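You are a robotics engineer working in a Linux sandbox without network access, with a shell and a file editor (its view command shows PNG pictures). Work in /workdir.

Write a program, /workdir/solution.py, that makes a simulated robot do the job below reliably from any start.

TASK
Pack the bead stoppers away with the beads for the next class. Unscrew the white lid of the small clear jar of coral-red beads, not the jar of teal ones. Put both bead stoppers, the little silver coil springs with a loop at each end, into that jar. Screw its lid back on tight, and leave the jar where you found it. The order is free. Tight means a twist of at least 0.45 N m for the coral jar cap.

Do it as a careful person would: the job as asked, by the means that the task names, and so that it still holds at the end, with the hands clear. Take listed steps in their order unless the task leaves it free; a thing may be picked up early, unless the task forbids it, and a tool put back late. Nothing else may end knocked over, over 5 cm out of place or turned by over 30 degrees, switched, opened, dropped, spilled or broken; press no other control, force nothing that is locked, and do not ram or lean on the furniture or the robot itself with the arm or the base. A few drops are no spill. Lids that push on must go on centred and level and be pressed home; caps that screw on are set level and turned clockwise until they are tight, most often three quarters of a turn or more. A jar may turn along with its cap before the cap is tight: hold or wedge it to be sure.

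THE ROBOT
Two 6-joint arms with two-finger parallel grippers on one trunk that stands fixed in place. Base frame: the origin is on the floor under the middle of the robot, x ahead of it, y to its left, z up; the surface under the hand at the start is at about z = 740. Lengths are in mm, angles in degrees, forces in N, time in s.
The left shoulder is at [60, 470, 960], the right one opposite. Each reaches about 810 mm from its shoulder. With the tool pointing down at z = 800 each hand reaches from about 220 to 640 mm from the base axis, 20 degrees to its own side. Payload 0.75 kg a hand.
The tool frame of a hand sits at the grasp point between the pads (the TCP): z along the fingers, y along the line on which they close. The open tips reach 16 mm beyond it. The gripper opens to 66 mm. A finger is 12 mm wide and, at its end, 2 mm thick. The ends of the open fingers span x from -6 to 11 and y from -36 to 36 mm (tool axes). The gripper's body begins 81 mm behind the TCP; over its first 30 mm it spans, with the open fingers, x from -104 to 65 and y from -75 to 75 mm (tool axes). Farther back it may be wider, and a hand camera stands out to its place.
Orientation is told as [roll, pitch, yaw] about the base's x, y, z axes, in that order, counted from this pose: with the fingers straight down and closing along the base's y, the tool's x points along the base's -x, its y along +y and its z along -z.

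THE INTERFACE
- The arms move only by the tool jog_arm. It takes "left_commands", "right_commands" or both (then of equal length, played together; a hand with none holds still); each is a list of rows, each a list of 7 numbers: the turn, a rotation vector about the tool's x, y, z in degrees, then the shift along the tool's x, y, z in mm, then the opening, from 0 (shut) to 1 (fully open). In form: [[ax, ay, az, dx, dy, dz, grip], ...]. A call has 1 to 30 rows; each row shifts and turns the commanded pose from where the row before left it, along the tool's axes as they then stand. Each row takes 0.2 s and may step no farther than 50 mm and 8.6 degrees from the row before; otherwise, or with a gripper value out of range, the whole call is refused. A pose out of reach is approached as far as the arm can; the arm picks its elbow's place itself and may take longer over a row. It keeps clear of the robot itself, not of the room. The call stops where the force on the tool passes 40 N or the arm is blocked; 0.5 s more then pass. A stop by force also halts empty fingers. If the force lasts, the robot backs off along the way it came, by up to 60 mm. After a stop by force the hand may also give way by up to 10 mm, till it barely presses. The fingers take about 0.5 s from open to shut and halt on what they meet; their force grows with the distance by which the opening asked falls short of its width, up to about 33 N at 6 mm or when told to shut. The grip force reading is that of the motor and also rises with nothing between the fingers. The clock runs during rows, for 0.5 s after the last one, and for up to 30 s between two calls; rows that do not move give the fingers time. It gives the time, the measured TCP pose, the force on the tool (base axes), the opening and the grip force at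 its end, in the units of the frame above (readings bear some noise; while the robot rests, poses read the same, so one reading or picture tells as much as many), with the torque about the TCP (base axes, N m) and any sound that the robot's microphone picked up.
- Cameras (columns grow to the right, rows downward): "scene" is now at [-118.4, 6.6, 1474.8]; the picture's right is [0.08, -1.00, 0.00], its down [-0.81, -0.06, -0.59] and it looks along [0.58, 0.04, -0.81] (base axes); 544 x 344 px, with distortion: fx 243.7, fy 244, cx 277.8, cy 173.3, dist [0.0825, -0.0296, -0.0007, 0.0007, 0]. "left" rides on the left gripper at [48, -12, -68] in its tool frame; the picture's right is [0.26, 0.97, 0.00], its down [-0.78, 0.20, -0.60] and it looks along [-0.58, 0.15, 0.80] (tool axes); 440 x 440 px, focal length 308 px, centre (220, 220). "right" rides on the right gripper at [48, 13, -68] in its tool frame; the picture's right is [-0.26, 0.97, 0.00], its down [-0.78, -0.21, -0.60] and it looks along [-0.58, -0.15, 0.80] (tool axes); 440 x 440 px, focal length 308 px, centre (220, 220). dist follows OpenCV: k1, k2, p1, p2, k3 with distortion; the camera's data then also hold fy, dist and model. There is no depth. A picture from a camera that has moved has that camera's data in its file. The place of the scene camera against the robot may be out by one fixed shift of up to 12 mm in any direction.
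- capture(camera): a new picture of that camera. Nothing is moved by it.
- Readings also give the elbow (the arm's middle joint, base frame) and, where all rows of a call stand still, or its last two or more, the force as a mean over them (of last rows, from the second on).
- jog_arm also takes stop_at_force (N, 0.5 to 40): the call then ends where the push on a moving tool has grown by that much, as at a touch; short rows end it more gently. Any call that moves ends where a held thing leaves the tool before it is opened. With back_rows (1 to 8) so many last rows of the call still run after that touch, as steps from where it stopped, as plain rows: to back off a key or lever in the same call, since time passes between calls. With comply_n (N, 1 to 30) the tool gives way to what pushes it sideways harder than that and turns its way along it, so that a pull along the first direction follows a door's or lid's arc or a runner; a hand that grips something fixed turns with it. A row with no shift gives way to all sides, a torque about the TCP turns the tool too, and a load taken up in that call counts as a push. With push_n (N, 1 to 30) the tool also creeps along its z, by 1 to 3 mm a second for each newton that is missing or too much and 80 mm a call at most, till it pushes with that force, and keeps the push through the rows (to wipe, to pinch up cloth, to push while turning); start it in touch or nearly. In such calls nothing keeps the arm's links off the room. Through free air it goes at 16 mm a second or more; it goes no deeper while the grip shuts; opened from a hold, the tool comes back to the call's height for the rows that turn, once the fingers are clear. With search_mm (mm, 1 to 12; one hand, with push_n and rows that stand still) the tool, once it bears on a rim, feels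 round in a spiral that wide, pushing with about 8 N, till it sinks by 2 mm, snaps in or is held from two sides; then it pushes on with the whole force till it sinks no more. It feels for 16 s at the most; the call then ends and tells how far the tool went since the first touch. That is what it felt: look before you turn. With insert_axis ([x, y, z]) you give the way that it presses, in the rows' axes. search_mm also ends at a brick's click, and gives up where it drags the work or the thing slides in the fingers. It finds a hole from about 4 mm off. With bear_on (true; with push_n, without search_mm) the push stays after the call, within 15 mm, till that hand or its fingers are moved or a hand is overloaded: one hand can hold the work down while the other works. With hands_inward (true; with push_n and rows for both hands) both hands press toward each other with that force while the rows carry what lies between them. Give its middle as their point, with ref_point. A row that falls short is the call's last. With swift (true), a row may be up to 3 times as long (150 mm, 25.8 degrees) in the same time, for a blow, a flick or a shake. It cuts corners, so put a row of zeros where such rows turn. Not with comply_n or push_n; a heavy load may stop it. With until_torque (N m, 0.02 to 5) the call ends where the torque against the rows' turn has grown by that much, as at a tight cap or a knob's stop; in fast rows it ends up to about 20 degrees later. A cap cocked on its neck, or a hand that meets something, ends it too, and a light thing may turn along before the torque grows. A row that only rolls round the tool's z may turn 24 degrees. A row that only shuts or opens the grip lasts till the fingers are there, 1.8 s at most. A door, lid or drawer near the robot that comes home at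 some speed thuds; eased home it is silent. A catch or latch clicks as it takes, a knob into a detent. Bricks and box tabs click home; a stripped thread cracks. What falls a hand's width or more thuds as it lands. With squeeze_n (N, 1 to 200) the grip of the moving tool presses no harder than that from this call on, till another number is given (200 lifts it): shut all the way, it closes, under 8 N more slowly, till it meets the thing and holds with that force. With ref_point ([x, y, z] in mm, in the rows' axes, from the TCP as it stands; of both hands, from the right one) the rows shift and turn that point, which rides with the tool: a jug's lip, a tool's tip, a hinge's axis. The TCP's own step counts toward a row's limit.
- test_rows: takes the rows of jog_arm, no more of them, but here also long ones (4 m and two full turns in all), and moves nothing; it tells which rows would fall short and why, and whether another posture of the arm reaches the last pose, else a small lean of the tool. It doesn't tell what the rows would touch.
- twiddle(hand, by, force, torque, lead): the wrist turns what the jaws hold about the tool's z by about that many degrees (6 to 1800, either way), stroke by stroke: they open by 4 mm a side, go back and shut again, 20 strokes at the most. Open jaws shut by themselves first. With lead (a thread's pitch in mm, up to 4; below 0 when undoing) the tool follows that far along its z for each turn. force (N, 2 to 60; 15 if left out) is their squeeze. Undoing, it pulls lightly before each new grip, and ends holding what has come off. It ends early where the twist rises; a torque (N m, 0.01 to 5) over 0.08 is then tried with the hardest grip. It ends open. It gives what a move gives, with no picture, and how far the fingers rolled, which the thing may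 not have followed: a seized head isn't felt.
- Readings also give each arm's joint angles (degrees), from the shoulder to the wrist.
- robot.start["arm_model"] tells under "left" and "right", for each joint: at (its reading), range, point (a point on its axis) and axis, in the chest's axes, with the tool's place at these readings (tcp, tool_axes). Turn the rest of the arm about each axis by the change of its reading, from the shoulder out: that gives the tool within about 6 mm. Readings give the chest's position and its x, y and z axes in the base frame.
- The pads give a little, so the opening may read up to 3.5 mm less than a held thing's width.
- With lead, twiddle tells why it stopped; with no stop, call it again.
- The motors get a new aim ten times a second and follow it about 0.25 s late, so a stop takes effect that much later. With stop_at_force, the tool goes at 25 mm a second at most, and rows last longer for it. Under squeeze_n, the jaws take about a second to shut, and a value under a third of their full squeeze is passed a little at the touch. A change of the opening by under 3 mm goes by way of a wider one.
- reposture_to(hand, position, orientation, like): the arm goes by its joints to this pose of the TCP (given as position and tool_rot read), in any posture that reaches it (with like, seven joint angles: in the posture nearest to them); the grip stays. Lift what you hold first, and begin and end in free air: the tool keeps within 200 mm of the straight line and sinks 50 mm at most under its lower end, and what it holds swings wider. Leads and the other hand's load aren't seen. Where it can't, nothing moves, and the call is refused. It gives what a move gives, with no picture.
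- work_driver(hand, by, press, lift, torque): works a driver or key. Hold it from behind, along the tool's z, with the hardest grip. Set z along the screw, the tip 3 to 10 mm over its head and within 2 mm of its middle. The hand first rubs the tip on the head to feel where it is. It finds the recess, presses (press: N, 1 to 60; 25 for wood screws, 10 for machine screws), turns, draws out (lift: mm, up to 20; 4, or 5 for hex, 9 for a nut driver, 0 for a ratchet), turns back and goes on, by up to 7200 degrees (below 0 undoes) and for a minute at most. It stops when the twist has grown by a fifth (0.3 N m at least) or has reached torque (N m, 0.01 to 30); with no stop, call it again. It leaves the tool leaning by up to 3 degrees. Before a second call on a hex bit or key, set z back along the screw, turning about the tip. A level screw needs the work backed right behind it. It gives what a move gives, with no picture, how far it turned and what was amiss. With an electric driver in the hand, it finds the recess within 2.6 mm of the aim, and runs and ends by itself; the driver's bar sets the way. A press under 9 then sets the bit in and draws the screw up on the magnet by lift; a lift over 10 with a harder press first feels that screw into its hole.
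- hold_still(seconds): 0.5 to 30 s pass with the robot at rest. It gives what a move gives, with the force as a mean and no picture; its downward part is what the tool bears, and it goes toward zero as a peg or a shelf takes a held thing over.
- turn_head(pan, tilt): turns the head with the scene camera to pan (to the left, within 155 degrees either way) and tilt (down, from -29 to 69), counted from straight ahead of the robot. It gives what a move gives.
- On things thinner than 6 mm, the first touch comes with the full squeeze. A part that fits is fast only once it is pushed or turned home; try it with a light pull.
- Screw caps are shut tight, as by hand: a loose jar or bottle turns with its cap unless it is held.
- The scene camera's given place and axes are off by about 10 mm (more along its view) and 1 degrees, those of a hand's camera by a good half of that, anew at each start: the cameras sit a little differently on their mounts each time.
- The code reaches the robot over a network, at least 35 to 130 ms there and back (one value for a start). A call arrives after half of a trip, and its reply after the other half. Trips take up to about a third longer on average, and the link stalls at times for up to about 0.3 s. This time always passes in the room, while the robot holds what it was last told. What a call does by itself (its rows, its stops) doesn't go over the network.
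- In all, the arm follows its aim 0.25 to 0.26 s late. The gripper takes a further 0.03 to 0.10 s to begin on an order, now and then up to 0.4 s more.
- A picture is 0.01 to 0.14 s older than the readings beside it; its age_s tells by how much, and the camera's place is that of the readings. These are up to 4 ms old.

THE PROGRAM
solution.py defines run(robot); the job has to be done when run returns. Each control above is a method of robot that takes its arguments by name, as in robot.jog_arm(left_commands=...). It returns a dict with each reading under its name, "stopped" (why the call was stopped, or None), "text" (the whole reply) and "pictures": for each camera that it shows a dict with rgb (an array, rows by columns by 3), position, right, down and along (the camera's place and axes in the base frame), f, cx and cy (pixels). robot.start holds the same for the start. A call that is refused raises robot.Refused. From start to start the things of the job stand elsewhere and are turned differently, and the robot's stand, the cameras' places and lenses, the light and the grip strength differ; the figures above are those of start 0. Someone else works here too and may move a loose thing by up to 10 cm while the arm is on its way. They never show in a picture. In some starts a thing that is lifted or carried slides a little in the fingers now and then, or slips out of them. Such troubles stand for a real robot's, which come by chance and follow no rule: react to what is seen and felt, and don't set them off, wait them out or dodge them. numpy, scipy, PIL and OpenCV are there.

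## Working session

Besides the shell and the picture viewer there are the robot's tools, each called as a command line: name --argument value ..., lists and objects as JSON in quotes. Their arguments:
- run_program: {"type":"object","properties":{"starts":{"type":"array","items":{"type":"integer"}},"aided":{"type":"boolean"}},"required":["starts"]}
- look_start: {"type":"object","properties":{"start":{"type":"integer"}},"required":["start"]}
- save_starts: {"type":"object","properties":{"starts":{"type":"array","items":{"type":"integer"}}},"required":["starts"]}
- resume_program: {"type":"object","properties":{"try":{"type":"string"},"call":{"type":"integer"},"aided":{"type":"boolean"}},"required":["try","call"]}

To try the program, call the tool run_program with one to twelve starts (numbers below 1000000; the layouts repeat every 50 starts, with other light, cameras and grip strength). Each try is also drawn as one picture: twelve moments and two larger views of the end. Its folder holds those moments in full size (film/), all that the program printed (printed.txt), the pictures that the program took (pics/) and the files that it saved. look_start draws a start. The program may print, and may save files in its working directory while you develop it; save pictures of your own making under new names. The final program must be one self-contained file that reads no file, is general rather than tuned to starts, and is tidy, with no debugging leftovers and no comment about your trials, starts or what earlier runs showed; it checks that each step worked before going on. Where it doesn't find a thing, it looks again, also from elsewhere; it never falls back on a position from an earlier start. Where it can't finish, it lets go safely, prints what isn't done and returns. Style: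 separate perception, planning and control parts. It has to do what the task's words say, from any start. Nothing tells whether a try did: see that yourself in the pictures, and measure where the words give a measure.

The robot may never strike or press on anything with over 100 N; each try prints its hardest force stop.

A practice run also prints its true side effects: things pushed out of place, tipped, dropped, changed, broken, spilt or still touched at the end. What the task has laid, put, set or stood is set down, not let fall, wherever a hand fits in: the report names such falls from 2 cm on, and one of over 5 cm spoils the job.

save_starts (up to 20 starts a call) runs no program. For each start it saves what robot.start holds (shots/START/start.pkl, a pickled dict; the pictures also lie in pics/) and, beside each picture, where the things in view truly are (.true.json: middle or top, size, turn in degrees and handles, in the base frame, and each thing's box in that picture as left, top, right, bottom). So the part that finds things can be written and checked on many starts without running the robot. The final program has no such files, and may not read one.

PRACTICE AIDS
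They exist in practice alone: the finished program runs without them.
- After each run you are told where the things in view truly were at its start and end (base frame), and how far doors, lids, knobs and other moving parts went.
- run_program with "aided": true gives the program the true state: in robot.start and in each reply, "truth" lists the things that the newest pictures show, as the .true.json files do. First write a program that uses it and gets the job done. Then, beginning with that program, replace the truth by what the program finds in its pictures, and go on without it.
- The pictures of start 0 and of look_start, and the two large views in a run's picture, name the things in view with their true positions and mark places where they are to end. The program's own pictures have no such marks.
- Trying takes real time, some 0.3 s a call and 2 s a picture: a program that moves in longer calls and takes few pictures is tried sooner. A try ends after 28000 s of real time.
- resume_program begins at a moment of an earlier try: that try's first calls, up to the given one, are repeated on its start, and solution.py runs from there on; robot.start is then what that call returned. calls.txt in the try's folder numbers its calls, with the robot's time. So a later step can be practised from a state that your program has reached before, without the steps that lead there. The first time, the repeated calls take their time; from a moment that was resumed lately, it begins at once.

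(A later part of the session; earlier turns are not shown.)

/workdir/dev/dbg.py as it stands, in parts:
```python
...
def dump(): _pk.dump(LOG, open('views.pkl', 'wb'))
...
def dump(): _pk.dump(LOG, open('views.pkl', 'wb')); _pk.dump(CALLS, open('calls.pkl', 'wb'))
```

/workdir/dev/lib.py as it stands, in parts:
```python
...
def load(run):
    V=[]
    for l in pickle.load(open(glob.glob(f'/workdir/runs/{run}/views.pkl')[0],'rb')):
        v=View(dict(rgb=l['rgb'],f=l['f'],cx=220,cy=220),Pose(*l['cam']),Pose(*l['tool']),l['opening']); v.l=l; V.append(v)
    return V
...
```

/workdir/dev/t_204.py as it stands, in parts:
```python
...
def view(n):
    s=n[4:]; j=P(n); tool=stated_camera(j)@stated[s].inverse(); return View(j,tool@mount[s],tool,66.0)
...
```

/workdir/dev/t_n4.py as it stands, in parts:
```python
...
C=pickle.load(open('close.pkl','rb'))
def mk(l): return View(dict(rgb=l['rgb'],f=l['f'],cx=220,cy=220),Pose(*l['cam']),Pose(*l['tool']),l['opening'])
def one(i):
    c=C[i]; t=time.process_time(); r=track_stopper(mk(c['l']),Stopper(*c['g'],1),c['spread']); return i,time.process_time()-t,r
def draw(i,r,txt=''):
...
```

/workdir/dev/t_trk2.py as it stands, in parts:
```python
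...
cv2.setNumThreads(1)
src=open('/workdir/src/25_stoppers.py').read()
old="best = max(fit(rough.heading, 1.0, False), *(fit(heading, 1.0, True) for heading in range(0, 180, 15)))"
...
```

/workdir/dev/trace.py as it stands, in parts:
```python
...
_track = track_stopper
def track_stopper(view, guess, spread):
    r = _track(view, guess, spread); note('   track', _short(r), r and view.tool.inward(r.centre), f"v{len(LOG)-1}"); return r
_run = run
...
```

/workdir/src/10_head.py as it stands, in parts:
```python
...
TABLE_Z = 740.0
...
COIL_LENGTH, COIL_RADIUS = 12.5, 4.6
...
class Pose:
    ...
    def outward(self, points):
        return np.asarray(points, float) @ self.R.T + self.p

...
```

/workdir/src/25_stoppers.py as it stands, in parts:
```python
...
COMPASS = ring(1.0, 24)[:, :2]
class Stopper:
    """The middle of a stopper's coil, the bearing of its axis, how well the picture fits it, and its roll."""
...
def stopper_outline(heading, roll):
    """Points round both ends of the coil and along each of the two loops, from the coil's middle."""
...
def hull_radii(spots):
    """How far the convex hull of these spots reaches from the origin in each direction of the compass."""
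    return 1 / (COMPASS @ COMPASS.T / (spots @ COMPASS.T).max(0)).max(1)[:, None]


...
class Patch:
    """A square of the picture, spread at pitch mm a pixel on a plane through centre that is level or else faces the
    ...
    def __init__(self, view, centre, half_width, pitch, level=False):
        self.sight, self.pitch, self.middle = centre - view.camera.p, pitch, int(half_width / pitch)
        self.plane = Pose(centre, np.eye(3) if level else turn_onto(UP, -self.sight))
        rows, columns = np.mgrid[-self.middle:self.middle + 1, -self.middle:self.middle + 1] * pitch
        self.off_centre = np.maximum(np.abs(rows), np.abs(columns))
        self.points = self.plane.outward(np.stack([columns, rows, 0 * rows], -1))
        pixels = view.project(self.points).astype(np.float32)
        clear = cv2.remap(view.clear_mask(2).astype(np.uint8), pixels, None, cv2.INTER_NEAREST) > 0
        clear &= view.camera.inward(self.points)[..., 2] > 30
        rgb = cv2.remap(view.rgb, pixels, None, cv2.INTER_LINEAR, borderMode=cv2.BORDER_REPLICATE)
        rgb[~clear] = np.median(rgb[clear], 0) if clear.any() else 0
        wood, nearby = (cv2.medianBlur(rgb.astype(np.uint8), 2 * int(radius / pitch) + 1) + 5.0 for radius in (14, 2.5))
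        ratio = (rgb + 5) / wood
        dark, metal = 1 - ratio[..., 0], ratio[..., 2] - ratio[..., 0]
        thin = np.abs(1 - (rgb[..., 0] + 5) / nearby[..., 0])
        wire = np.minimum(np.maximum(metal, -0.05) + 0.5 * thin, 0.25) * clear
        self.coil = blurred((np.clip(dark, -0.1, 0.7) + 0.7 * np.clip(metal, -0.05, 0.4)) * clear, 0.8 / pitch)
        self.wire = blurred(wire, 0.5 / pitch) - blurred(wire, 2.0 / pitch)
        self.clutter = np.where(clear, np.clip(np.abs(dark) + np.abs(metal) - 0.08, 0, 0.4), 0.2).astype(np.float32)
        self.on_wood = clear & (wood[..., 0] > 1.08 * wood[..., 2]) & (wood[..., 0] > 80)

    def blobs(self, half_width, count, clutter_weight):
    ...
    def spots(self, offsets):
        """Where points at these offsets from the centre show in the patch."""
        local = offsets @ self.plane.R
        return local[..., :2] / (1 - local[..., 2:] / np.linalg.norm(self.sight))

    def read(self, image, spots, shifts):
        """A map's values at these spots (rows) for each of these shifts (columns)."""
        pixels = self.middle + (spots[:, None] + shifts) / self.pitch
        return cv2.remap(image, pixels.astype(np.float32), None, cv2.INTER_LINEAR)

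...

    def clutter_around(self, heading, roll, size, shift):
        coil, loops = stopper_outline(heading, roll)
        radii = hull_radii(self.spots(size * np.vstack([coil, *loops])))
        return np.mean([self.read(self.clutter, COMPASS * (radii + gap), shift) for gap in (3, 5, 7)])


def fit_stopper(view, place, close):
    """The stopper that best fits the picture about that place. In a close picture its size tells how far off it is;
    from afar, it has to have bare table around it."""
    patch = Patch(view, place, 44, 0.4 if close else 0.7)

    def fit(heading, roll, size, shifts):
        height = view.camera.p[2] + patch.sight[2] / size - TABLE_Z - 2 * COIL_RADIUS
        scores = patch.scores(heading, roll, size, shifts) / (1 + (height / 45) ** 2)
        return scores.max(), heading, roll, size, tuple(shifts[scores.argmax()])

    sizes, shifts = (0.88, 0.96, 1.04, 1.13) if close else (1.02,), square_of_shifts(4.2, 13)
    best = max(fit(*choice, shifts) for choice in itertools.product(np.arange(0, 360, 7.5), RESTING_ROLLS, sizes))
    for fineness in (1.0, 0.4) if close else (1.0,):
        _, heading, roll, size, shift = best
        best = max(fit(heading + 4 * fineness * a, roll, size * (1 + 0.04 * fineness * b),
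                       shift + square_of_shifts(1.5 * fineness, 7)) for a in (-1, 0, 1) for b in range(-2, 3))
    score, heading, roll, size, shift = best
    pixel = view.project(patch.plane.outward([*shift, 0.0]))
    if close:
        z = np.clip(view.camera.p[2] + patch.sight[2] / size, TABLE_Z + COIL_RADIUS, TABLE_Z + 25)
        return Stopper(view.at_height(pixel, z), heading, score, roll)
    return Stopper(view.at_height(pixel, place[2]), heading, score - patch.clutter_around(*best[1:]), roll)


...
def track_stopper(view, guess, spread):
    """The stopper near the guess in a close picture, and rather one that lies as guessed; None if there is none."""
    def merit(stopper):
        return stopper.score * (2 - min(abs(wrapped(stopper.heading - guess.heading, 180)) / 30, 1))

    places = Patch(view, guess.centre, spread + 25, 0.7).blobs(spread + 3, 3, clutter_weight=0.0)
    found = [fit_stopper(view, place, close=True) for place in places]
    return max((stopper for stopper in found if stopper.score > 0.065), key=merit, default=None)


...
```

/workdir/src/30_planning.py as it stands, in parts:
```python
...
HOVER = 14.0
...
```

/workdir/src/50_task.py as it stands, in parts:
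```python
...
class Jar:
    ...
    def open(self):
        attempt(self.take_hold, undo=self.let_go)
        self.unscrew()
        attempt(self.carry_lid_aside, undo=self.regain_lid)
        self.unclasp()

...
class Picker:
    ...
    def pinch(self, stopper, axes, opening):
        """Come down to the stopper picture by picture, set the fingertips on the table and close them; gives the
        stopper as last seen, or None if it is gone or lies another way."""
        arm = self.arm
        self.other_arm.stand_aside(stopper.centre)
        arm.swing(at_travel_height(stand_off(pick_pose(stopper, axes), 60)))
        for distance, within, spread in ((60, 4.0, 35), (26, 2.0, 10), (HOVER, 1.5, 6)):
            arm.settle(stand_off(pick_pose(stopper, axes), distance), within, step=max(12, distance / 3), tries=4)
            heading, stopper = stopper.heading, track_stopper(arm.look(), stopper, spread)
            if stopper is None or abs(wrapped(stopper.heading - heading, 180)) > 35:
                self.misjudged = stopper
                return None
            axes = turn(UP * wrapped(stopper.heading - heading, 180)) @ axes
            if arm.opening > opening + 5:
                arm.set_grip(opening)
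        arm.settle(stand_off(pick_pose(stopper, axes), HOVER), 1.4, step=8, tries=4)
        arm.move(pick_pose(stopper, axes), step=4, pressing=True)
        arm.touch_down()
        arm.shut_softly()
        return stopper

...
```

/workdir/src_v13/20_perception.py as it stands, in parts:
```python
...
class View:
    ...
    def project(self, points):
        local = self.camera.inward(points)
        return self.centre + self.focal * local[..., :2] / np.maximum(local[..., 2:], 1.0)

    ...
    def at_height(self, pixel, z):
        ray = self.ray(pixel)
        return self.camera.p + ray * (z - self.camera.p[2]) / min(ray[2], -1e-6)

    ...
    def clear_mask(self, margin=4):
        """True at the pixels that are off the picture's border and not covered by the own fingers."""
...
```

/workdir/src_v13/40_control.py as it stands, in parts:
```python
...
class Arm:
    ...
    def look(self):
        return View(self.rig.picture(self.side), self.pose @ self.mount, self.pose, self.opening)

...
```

View /workdir/pics/m.png

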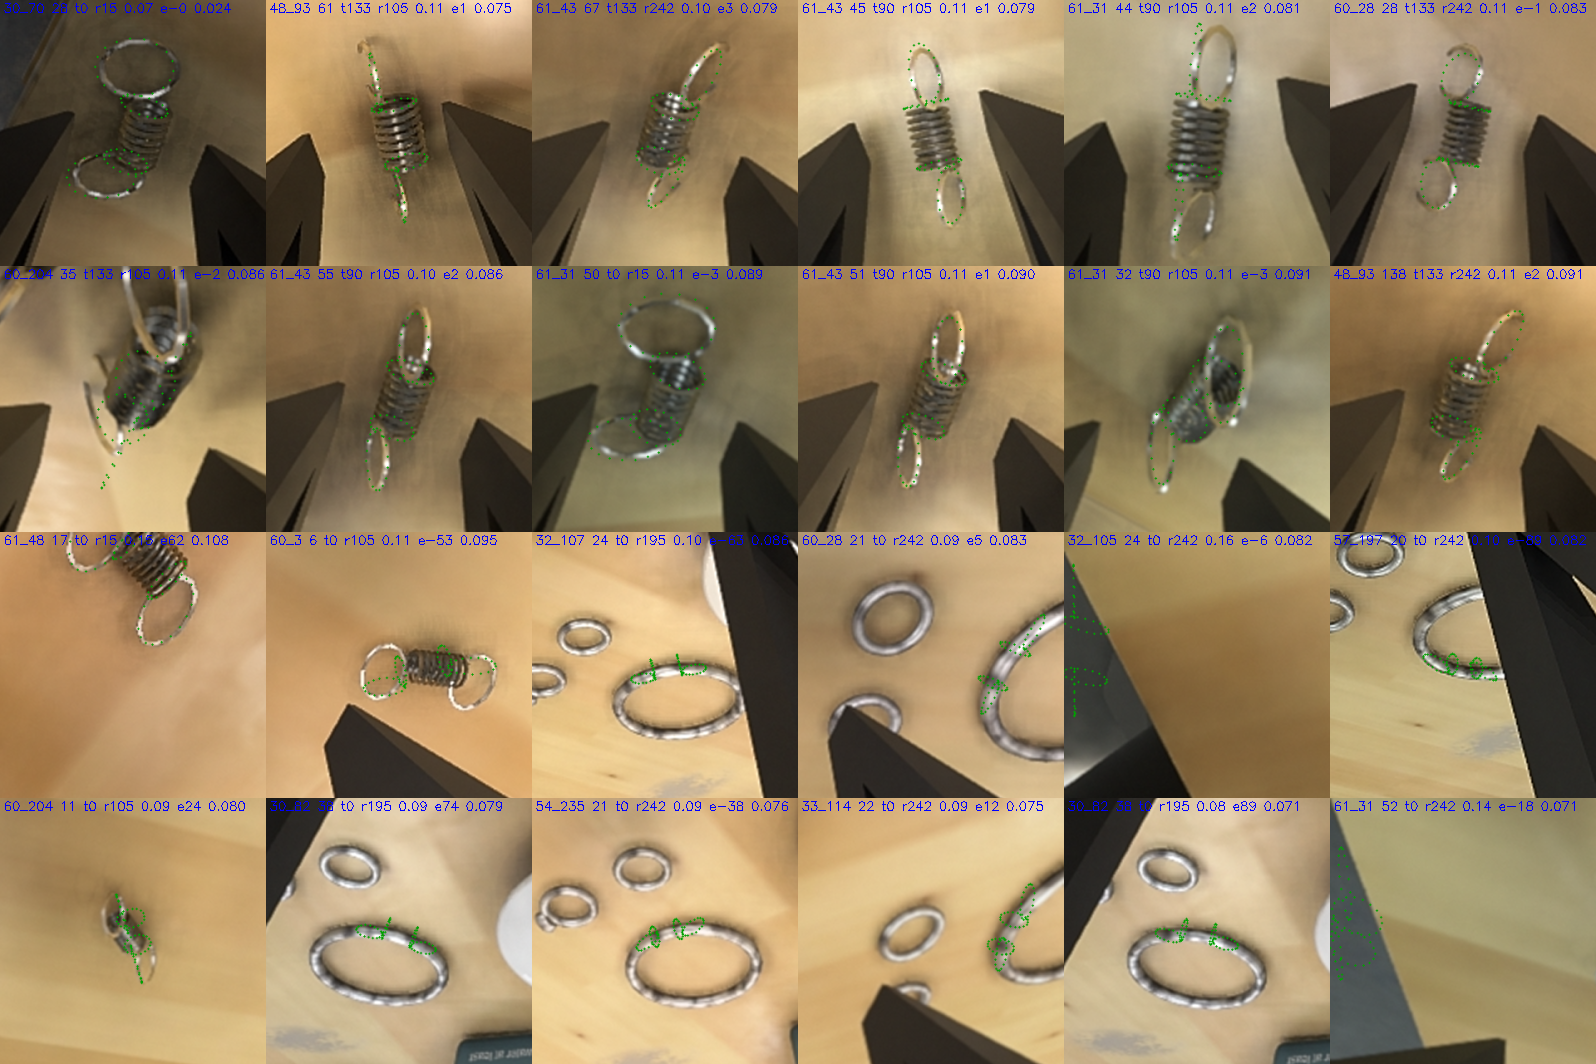

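```bash
cd /workdir/dev && cat > t_n8.py <<'EOF'
from t_n4 import *
A,B=pickle.load(open('close_feats.pkl','rb'))
def more(a):
    r=a['r']; v=mk(C[a['i']]['l']); self=Patch(v,r.centre,44,0.4); shifts=np.zeros((1,2))
    coil,loops=stopper_outline(r.heading,r.roll); coil=self.spots(coil); radii=hull_radii(coil)
    ins=0.6*self.read(self.coil,COMPASS*(radii-1.2),shifts)+0.4*self.read(self.coil,COMPASS*radii/2,shifts); out=self.read(self.coil,COMPASS*(radii+2.2),shifts)
    sides=(ins-out).reshape(6,4).mean(1)
    u=np.clip(v.project(self.points),0,439).astype(int); R=v.rgb[u[...,1],u[...,0],0]
    px=v.project(self.points).astype(np.float32); clear=(cv2.remap(v.clear_mask(2).astype(np.uint8),px,None,cv2.INTER_NEAREST)>0)
    near=self.off_centre<14
    a=dict(a); a.update(mean=sides.mean(),least=sides.min(),ins=ins.mean(),out=out.mean(),R=np.median(R[near&clear]) if (near&clear).any() else 0,R75=np.percentile(R[clear],75) if clear.any() else 1); a['coil']=(a['mean']+a['least'])/2; a['rel']=a['R']/a['R75']
    return a
if __name__=='__main__':
    with Pool(2) as P: A=P.map(more,A,4); B=P.map(more,B,4)
    pickle.dump((A,B),open('close_feats2.pkl','wb'))
    B=[b for b in B if b['hidc']<0.12 and b['score']>0.065]
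    for k in ('score','mean','least','coil','ins','out','rel'): print(k,np.percentile([a[k]*100 for a in A],[0,1,5,50,95,100]))
    print(np.percentile([a['R'] for a in A],[0,1,5,50]))
    for b in sorted(B,key=lambda b:-b['score']):
        if b['score']<0.14: print(C[b['i']]['name'],C[b['i']]['v'],{k:round(float(b[k])*100) for k in ('score','mean','least','ins','out','cl','off','hid','hidc','rel')})
EOF
python3 t_n8.py
```

```text
score [ 6.7 10.2 10.6 15.3 20.4 23. ]
mean [10.8 19.8 22.2 33.4 43.3 51.3]
least [ 5.   7.8 14.  24.9 35.9 39.6]
coil [ 7.9 14.8 17.7 29.6 38.8 42.9]
ins [28.8 38.1 39.7 47.1 56.1 63.1]
out [ 3.6  4.5  7.4 14.2 19.3 24.7]
rel [ 52.4  56.7  61.6  74.   90.4 100. ]
[ 72.   98.2 105.  144. ]
050_start153 19 {'score': 13, 'mean': 40, 'least': 36, 'ins': 53, 'out': 13, 'cl': 4, 'off': 0, 'hid': 18, 'hidc': 0, 'rel': 88}
035_start123 19 {'score': 13, 'mean': 46, 'least': 40, 'ins': 56, 'out': 10, 'cl': 1, 'off': 0, 'hid': 21, 'hidc': 4, 'rel': 90}
060_start3 6 {'score': 11, 'mean': 31, 'least': 14, 'ins': 49, 'out': 18, 'cl': 5, 'off': 0, 'hid': 2, 'hidc': 0, 'rel': 85}
030_start82 3 {'score': 10, 'mean': 29, 'least': 7, 'ins': 47, 'out': 18, 'cl': 3, 'off': 22, 'hid': 37, 'hidc': 7, 'rel': 43}
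061_start37 21 {'score': 10, 'mean': 42, 'least': 17, 'ins': 70, 'out': 28, 'cl': 8, 'off': 0, 'hid': 53, 'hidc': 9, 'rel': 48}
057_start197 20 {'score': 10, 'mean': 25, 'least': 13, 'ins': 37, 'out': 12, 'cl': 3, 'off': 0, 'hid': 11, 'hidc': 0, 'rel': 95}
032_start107 24 {'score': 10, 'mean': 18, 'least': 14, 'ins': 29, 'out': 11, 'cl': 5, 'off': 0, 'hid': 0, 'hidc': 0, 'rel': 98}
048_start93 130 {'score': 10, 'mean': 32, 'least': 18, 'ins': 45, 'out': 13, 'cl': 13, 'off': 22, 'hid': 0, 'hidc': 0, 'rel': 88}
051_start167 19 {'score': 9, 'mean': 19, 'least': 13, 'ins': 34, 'out': 15, 'cl': 3, 'off': 0, 'hid': 24, 'hidc': 0, 'rel': 93}
060_start28 21 {'score': 9, 'mean': 23, 'least': 13, 'ins': 33, 'out': 10, 'cl': 4, 'off': 0, 'hid': 2, 'hidc': 0, 'rel': 96}
048_start93 83 {'score': 9, 'mean': 34, 'least': 22, 'ins': 57, 'out': 23, 'cl': 9, 'off': 23, 'hid': 30, 'hidc': 7, 'rel': 64}
030_start82 38 {'score': 9, 'mean': 20, 'least': 16, 'ins': 31, 'out': 11, 'cl': 5, 'off': 0, 'hid': 0, 'hidc': 0, 'rel': 98}
032_start83 27 {'score': 9, 'mean': 23, 'least': 17, 'ins': 32, 'out': 10, 'cl': 2, 'off': 0, 'hid': 15, 'hidc': 0, 'rel': 99}
060_start204 11 {'score': 9, 'mean': 18, 'least': 6, 'ins': 37, 'out': 18, 'cl': 4, 'off': 0, 'hid': 0, 'hidc': 0, 'rel': 82}
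054_start235 21 {'score': 9, 'mean': 22, 'least': 14, 'ins': 31, 'out': 9, 'cl': 5, 'off': 0, 'hid': 0, 'hidc': 0, 'rel': 97}
033_start114 22 {'score': 9, 'mean': 22, 'least': 14, 'ins': 32, 'out': 11, 'cl': 5, 'off': 0, 'hid': 0, 'hidc': 0, 'rel': 92}
051_start169 19 {'score': 9, 'mean': 36, 'least': 2, 'ins': 69, 'out': 33, 'cl': 15, 'off': 0, 'hid': 0, 'hidc': 0, 'rel': 68}
061_start43 53 {'score': 9, 'mean': 37, 'least': 26, 'ins': 47, 'out': 9, 'cl': 6, 'off': 26, 'hid': 26, 'hidc': 4, 'rel': 20}
054_start233 27 {'score': 8, 'mean': 20, 'least': 14, 'ins': 31, 'out': 10, 'cl': 2, 'off': 0, 'hid': 29, 'hidc': 0, 'rel': 99}
030_start82 38 {'score': 8, 'mean': 20, 'least': 18, 'ins': 29, 'out': 9, 'cl': 4, 'off': 0, 'hid': 0, 'hidc': 0, 'rel': 97}
033_start116 22 {'score': 8, 'mean': 21, 'least': 13, 'ins': 32, 'out': 10, 'cl': 8, 'off': 0, 'hid': 1, 'hidc': 0, 'rel': 97}
061_start31 68 {'score': 8, 'mean': 31, 'least': 20, 'ins': 56, 'out': 25, 'cl': 12, 'off': 8, 'hid': 36, 'hidc': 7, 'rel': 55}
051_start163 19 {'score': 8, 'mean': 24, 'least': 11, 'ins': 45, 'out': 21, 'cl': 5, 'off': 0, 'hid': 0, 'hidc': 0, 'rel': 82}
032_start83 27 {'score': 8, 'mean': 23, 'least': 5, 'ins': 34, 'out': 11, 'cl': 3, 'off': 0, 'hid': 12, 'hidc': 0, 'rel': 99}
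050_start155 18 {'score': 8, 'mean': 22, 'least': 16, 'ins': 32, 'out': 10, 'cl': 6, 'off': 0, 'hid': 0, 'hidc': 0, 'rel': 96}
048_start93 59 {'score': 8, 'mean': 26, 'least': 17, 'ins': 39, 'out': 13, 'cl': 9, 'off': 0, 'hid': 35, 'hidc': 5, 'rel': 71}
060_start204 37 {'score': 8, 'mean': 33, 'least': 12, 'ins': 53, 'out': 19, 'cl': 7, 'off': 35, 'hid': 13, 'hidc': 0, 'rel': 58}
053_start175 18 {'score': 8, 'mean': 24, 'least': 17, 'ins': 27, 'out': 3, 'cl': 3, 'off': 60, 'hid': 0, 'hidc': 0, 'rel': 55}
061_start15 21 {'score': 8, 'mean': 36, 'least': 29, 'ins': 49, 'out': 14, 'cl': 4, 'off': 0, 'hid': 0, 'hidc': 0, 'rel': 90}
048_start90 25 {'score': 8, 'mean': 23, 'least': 16, 'ins': 34, 'out': 11, 'cl': 6, 'off': 0, 'hid': 7, 'hidc': 0, 'rel': 96}
057_start197 20 {'score': 7, 'mean': 29, 'least': 21, 'ins': 40, 'out': 11, 'cl': 2, 'off': 0, 'hid': 0, 'hidc': 0, 'rel': 87}
032_start87 24 {'score': 7, 'mean': 24, 'least': 17, 'ins': 41, 'out': 17, 'cl': 8, 'off': 10, 'hid': 25, 'hidc': 4, 'rel': 87}
033_start113 19 {'score': 7, 'mean': 22, 'least': 8, 'ins': 43, 'out': 20, 'cl': 5, 'off': 0, 'hid': 0, 'hidc': 0, 'rel': 81}
051_start169 19 {'score': 7, 'mean': 32, 'least': 13, 'ins': 54, 'out': 22, 'cl': 13, 'off': 0, 'hid': 0, 'hidc': 0, 'rel': 83}
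045_start139 25 {'score': 7, 'mean': 22, 'least': 12, 'ins': 35, 'out': 13, 'cl': 0, 'off': 0, 'hid': 42, 'hidc': 10, 'rel': 97}
033_start109 25 {'score': 7, 'mean': 10, 'least': 7, 'ins': 23, 'out': 13, 'cl': 7, 'off': 0, 'hid': 0, 'hidc': 0, 'rel': 73}
060_start17 20 {'score': 7, 'mean': 23, 'least': 11, 'ins': 34, 'out': 11, 'cl': 5, 'off': 0, 'hid': 17, 'hidc': 0, 'rel': 90}
033_start116 22 {'score': 7, 'mean': 21, 'least': 12, 'ins': 35, 'out': 14, 'cl': 5, 'off': 0, 'hid': 0, 'hidc': 0, 'rel': 72}
060_start46 6 {'score': 7, 'mean': 24, 'least': 15, 'ins': 36, 'out': 12, 'cl': 5, 'off': 0, 'hid': 0, 'hidc': 0, 'rel': 95}
051_start172 18 {'score': 7, 'mean': 21, 'least': 19, 'ins': 29, 'out': 8, 'cl': 7, 'off': 0, 'hid': 0, 'hidc': 0, 'rel': 98}
054_start235 21 {'score': 7, 'mean': 26, 'least': 22, 'ins': 34, 'out': 9, 'cl': 7, 'off': 0, 'hid': 0, 'hidc': 0, 'rel': 93}
060_start41 35 {'score': 7, 'mean': 25, 'least': 19, 'ins': 34, 'out': 9, 'cl': 8, 'off': 0, 'hid': 0, 'hidc': 0, 'rel': 90}
061_start22 16 {'score': 7, 'mean': 24, 'least': 19, 'ins': 32, 'out': 8, 'cl': 7, 'off': 0, 'hid': 0, 'hidc': 0, 'rel': 95}
050_start161 19 {'score': 7, 'mean': 23, 'least': 18, 'ins': 31, 'out': 8, 'cl': 7, 'off': 0, 'hid': 0, 'hidc': 0, 'rel': 100}
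033_start117 19 {'score': 7, 'mean': 19, 'least': 9, 'ins': 38, 'out': 18, 'cl': 7, 'off': 32, 'hid': 0, 'hidc': 0, 'rel': 64}
060_start17 6 {'score': 7, 'mean': 22, 'least': 9, 'ins': 37, 'out': 15, 'cl': 8, 'off': 25, 'hid': 0, 'hidc': 0, 'rel': 69}
045_start134 19 {'score': 7, 'mean': 19, 'least': 5, 'ins': 34, 'out': 14, 'cl': 11, 'off': 25, 'hid': 17, 'hidc': 0, 'rel': 71}
060_start204 18 {'score': 7, 'mean': 24, 'least': 16, 'ins': 33, 'out': 9, 'cl': 8, 'off': 0, 'hid': 0, 'hidc': 0, 'rel': 90}
032_start87 24 {'score': 7, 'mean': 22, 'least': 11, 'ins': 33, 'out': 12, 'cl': 4, 'off': 0, 'hid': 28, 'hidc': 0, 'rel': 93}
053_start184 19 {'score': 7, 'mean': 18, 'least': 8, 'ins': 36, 'out': 17, 'cl': 10, 'off': 4, 'hid': 7, 'hidc': 0, 'rel': 74}
033_start109 25 {'score': 7, 'mean': 21, 'least': 8, 'ins': 32, 'out': 11, 'cl': 7, 'off': 0, 'hid': 30, 'hidc': 9, 'rel': 64}
```

```bash
cd /workdir && python3 - <<'EOF'
def sub(f,a,b):
    s=open(f).read(); assert s.count(a)==1,(f,a,s.count(a)); open(f,'w').write(s.replace(a,b))
f='src/25_stoppers.py'
sub(f,'''        self.on_wood = clear & (wood[..., 0] > 1.08 * wood[..., 2]) & (wood[..., 0] > 80)
''','''        self.on_wood = clear & (wood[..., 0] > np.maximum(1.08 * wood[..., 2], 0.42 * np.percentile(wood[..., 0], 75)))
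''')
sub(f,'''    def clutter_around(self, heading, roll, size, shift):
        coil, loops = stopper_outline(heading, roll)
        radii = hull_radii(self.spots(size * np.vstack([coil, *loops])))
        return np.mean([self.read(self.clutter, COMPASS * (radii + gap), shift) for gap in (3, 5, 7)])
''','''    def mean_around(self, image, heading, roll, size, shift):
        """A map's mean in a band around such a stopper."""
        coil, loops = stopper_outline(heading, roll)
        radii = hull_radii(self.spots(size * np.vstack([coil, *loops])))
        return np.mean([self.read(image.astype(np.float32), COMPASS * (radii + gap), shift) for gap in (3, 5, 7)])
''')
sub(f,'''0.2).astype(np.float32)
''','''0.2)
''')
sub(f,'''    score, heading, roll, size, shift = best
    pixel = view.project(patch.plane.outward([*shift, 0.0]))
    if close:
        z = np.clip(view.camera.p[2] + patch.sight[2] / size, TABLE_Z + COIL_RADIUS, TABLE_Z + 25)
        return Stopper(view.at_height(pixel, z), heading, score, roll)
    return Stopper(view.at_height(pixel, place[2]), heading, score - patch.clutter_around(*best[1:]), roll)
''','''    score, heading, roll, size, shift = best
    score -= patch.mean_around(0.1 * ~patch.on_wood if close else patch.clutter, heading, roll, size, shift)
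    z = np.clip(view.camera.p[2] + patch.sight[2] / size, TABLE_Z + COIL_RADIUS, TABLE_Z + 25) if close else place[2]
    return Stopper(view.at_height(view.project(patch.plane.outward([*shift, 0.0])), z), heading, score, roll)
''')
sub(f,'''    """The stopper that best fits the picture about that place. In a close picture its size tells how far off it is;
    from afar, it has to have bare table around it."""''','''    """The stopper that best fits the picture about that place. In a close picture its size tells how far off it is.
    It scores less without the table around it, and from afar also if the table there isn't bare."""''')
sub(f,'def track_stopper(view, guess, spread):','def track_stopper(view, guess, spread, least_score):')
sub(f,'stopper.score > 0.065)','stopper.score > least_score)')
f='src/50_task.py'
sub(f,'''        for distance, within, spread in ((60, 4.0, 35), (26, 2.0, 10), (HOVER, 1.5, 6)):
''','''        for distance, within, spread, least_score in ((60, 4, 35, 0.08), (26, 2, 10, 0.05), (HOVER, 1.5, 6, 0.04)):
''')
sub(f,'track_stopper(arm.look(), stopper, spread)','track_stopper(arm.look(), stopper, spread, least_score)')
sub('dev/trace.py','''def track_stopper(view, guess, spread):
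    r = _track(view, guess, spread)''','''def track_stopper(view, guess, spread, least):
    r = _track(view, guess, spread, least)''')
sub('dev/t_n4.py',"c['spread']); return","c['spread'],0.0); return")
EOF
cd dev && cat >> t_n4.py <<'EOF'
    for sp in (35,10,6): print(sp,np.sort([r.score*100 for i,_,r in R if r and C[i]['spread']==sp and C[i]['tilt'] is not None])[:10],[(C[i]['name'],C[i]['v']) for i,_,r in R if not r and C[i]['spread']==sp])
EOF
time python3 t_n4.py all
```

```text
Still running in the background as job /tmp/bash_jobs.1000/67dda7adab43 (pid 18571).
```

```bash
cat /tmp/bash_jobs.1000/67dda7adab43/std*
```

```text
real	14m47.092s
user	28m41.284s
sys	0m8.731s
flat 871 none 0 head [ 2.1  5.4  6.6 11. ] >15: 0 old [ 2.   6.  17.6] 19 score [ 6.3 11.6 14.1 17.6] rolls [804, 0, 65, 2]
   vs old [ 0.2 -0.  -1.4] [2.2 0.8 5.4] z [744.6 744.8 751.2 755.5 760.5]
90 35 none 0 head [ 1.4  3.8 21.  55.9] >15: 1 old [ 4.  59.8 75.7] 6 score [10.  10.  10.4 12.3] rolls [0, 34, 0, 1]
   vs old [ 0.7 -0.6 -0.1] [4.7 1.7 7.8] z [744.6 744.6 744.6 752.6 754.1]
133 67 none 0 head [3.1 5.2 9.  9.4] >15: 0 old [ 3.  10.2 90. ] 5 score [ 9.   9.5 10.5 12.8] rolls [0, 20, 4, 43]
   vs old [ 2.7 -0.9 -4.5] [ 7.8  1.6 10.1] z [744.6 744.6 748.9 756.7 759.3]
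absent [None, None, None, None, None, None, None] time 1.763715957347959
35 [10.  10.  10.6 10.7 10.9 11.  11.  11.1 11.2 11.6] [('060_start204', 16), ('060_start28', 31), ('060_start28', 40), ('061_start22', 28), ('061_start22', 49), ('061_start43', 26)]
10 [ 9.4 10.1 10.5 10.7 10.9 10.9 11.1 11.1 11.2 11.2] [('061_start4', 55)]
6 [ 6.3  9.   9.4  9.6  9.7 10.  10.  10.  10.2 10.2] []
```

View /workdir/pics/m.png

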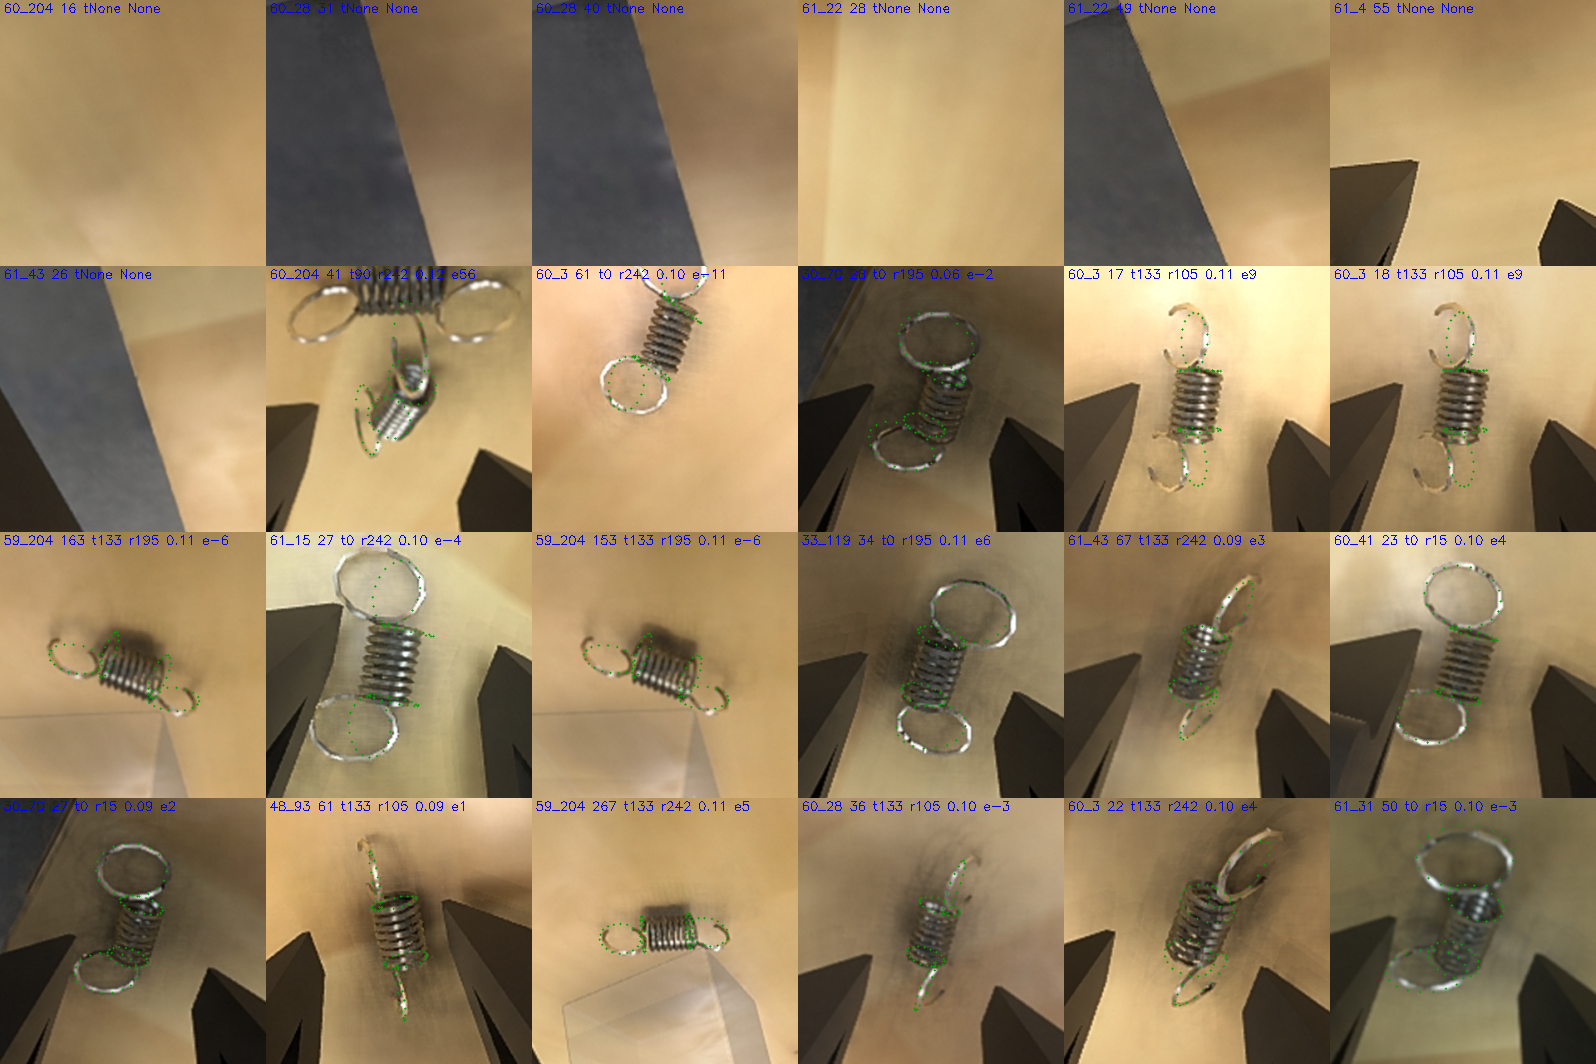

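```bash
cd /workdir && ./build.sh src/50_task.py dev/dbg.py dev/trace.py dev/probe_drops.py && python3 -c "import ast;ast.parse(open('solution.py').read())" && python3 -m pyflakes solution.py 2>/dev/null | head
```

```text
2017 solution.py
```

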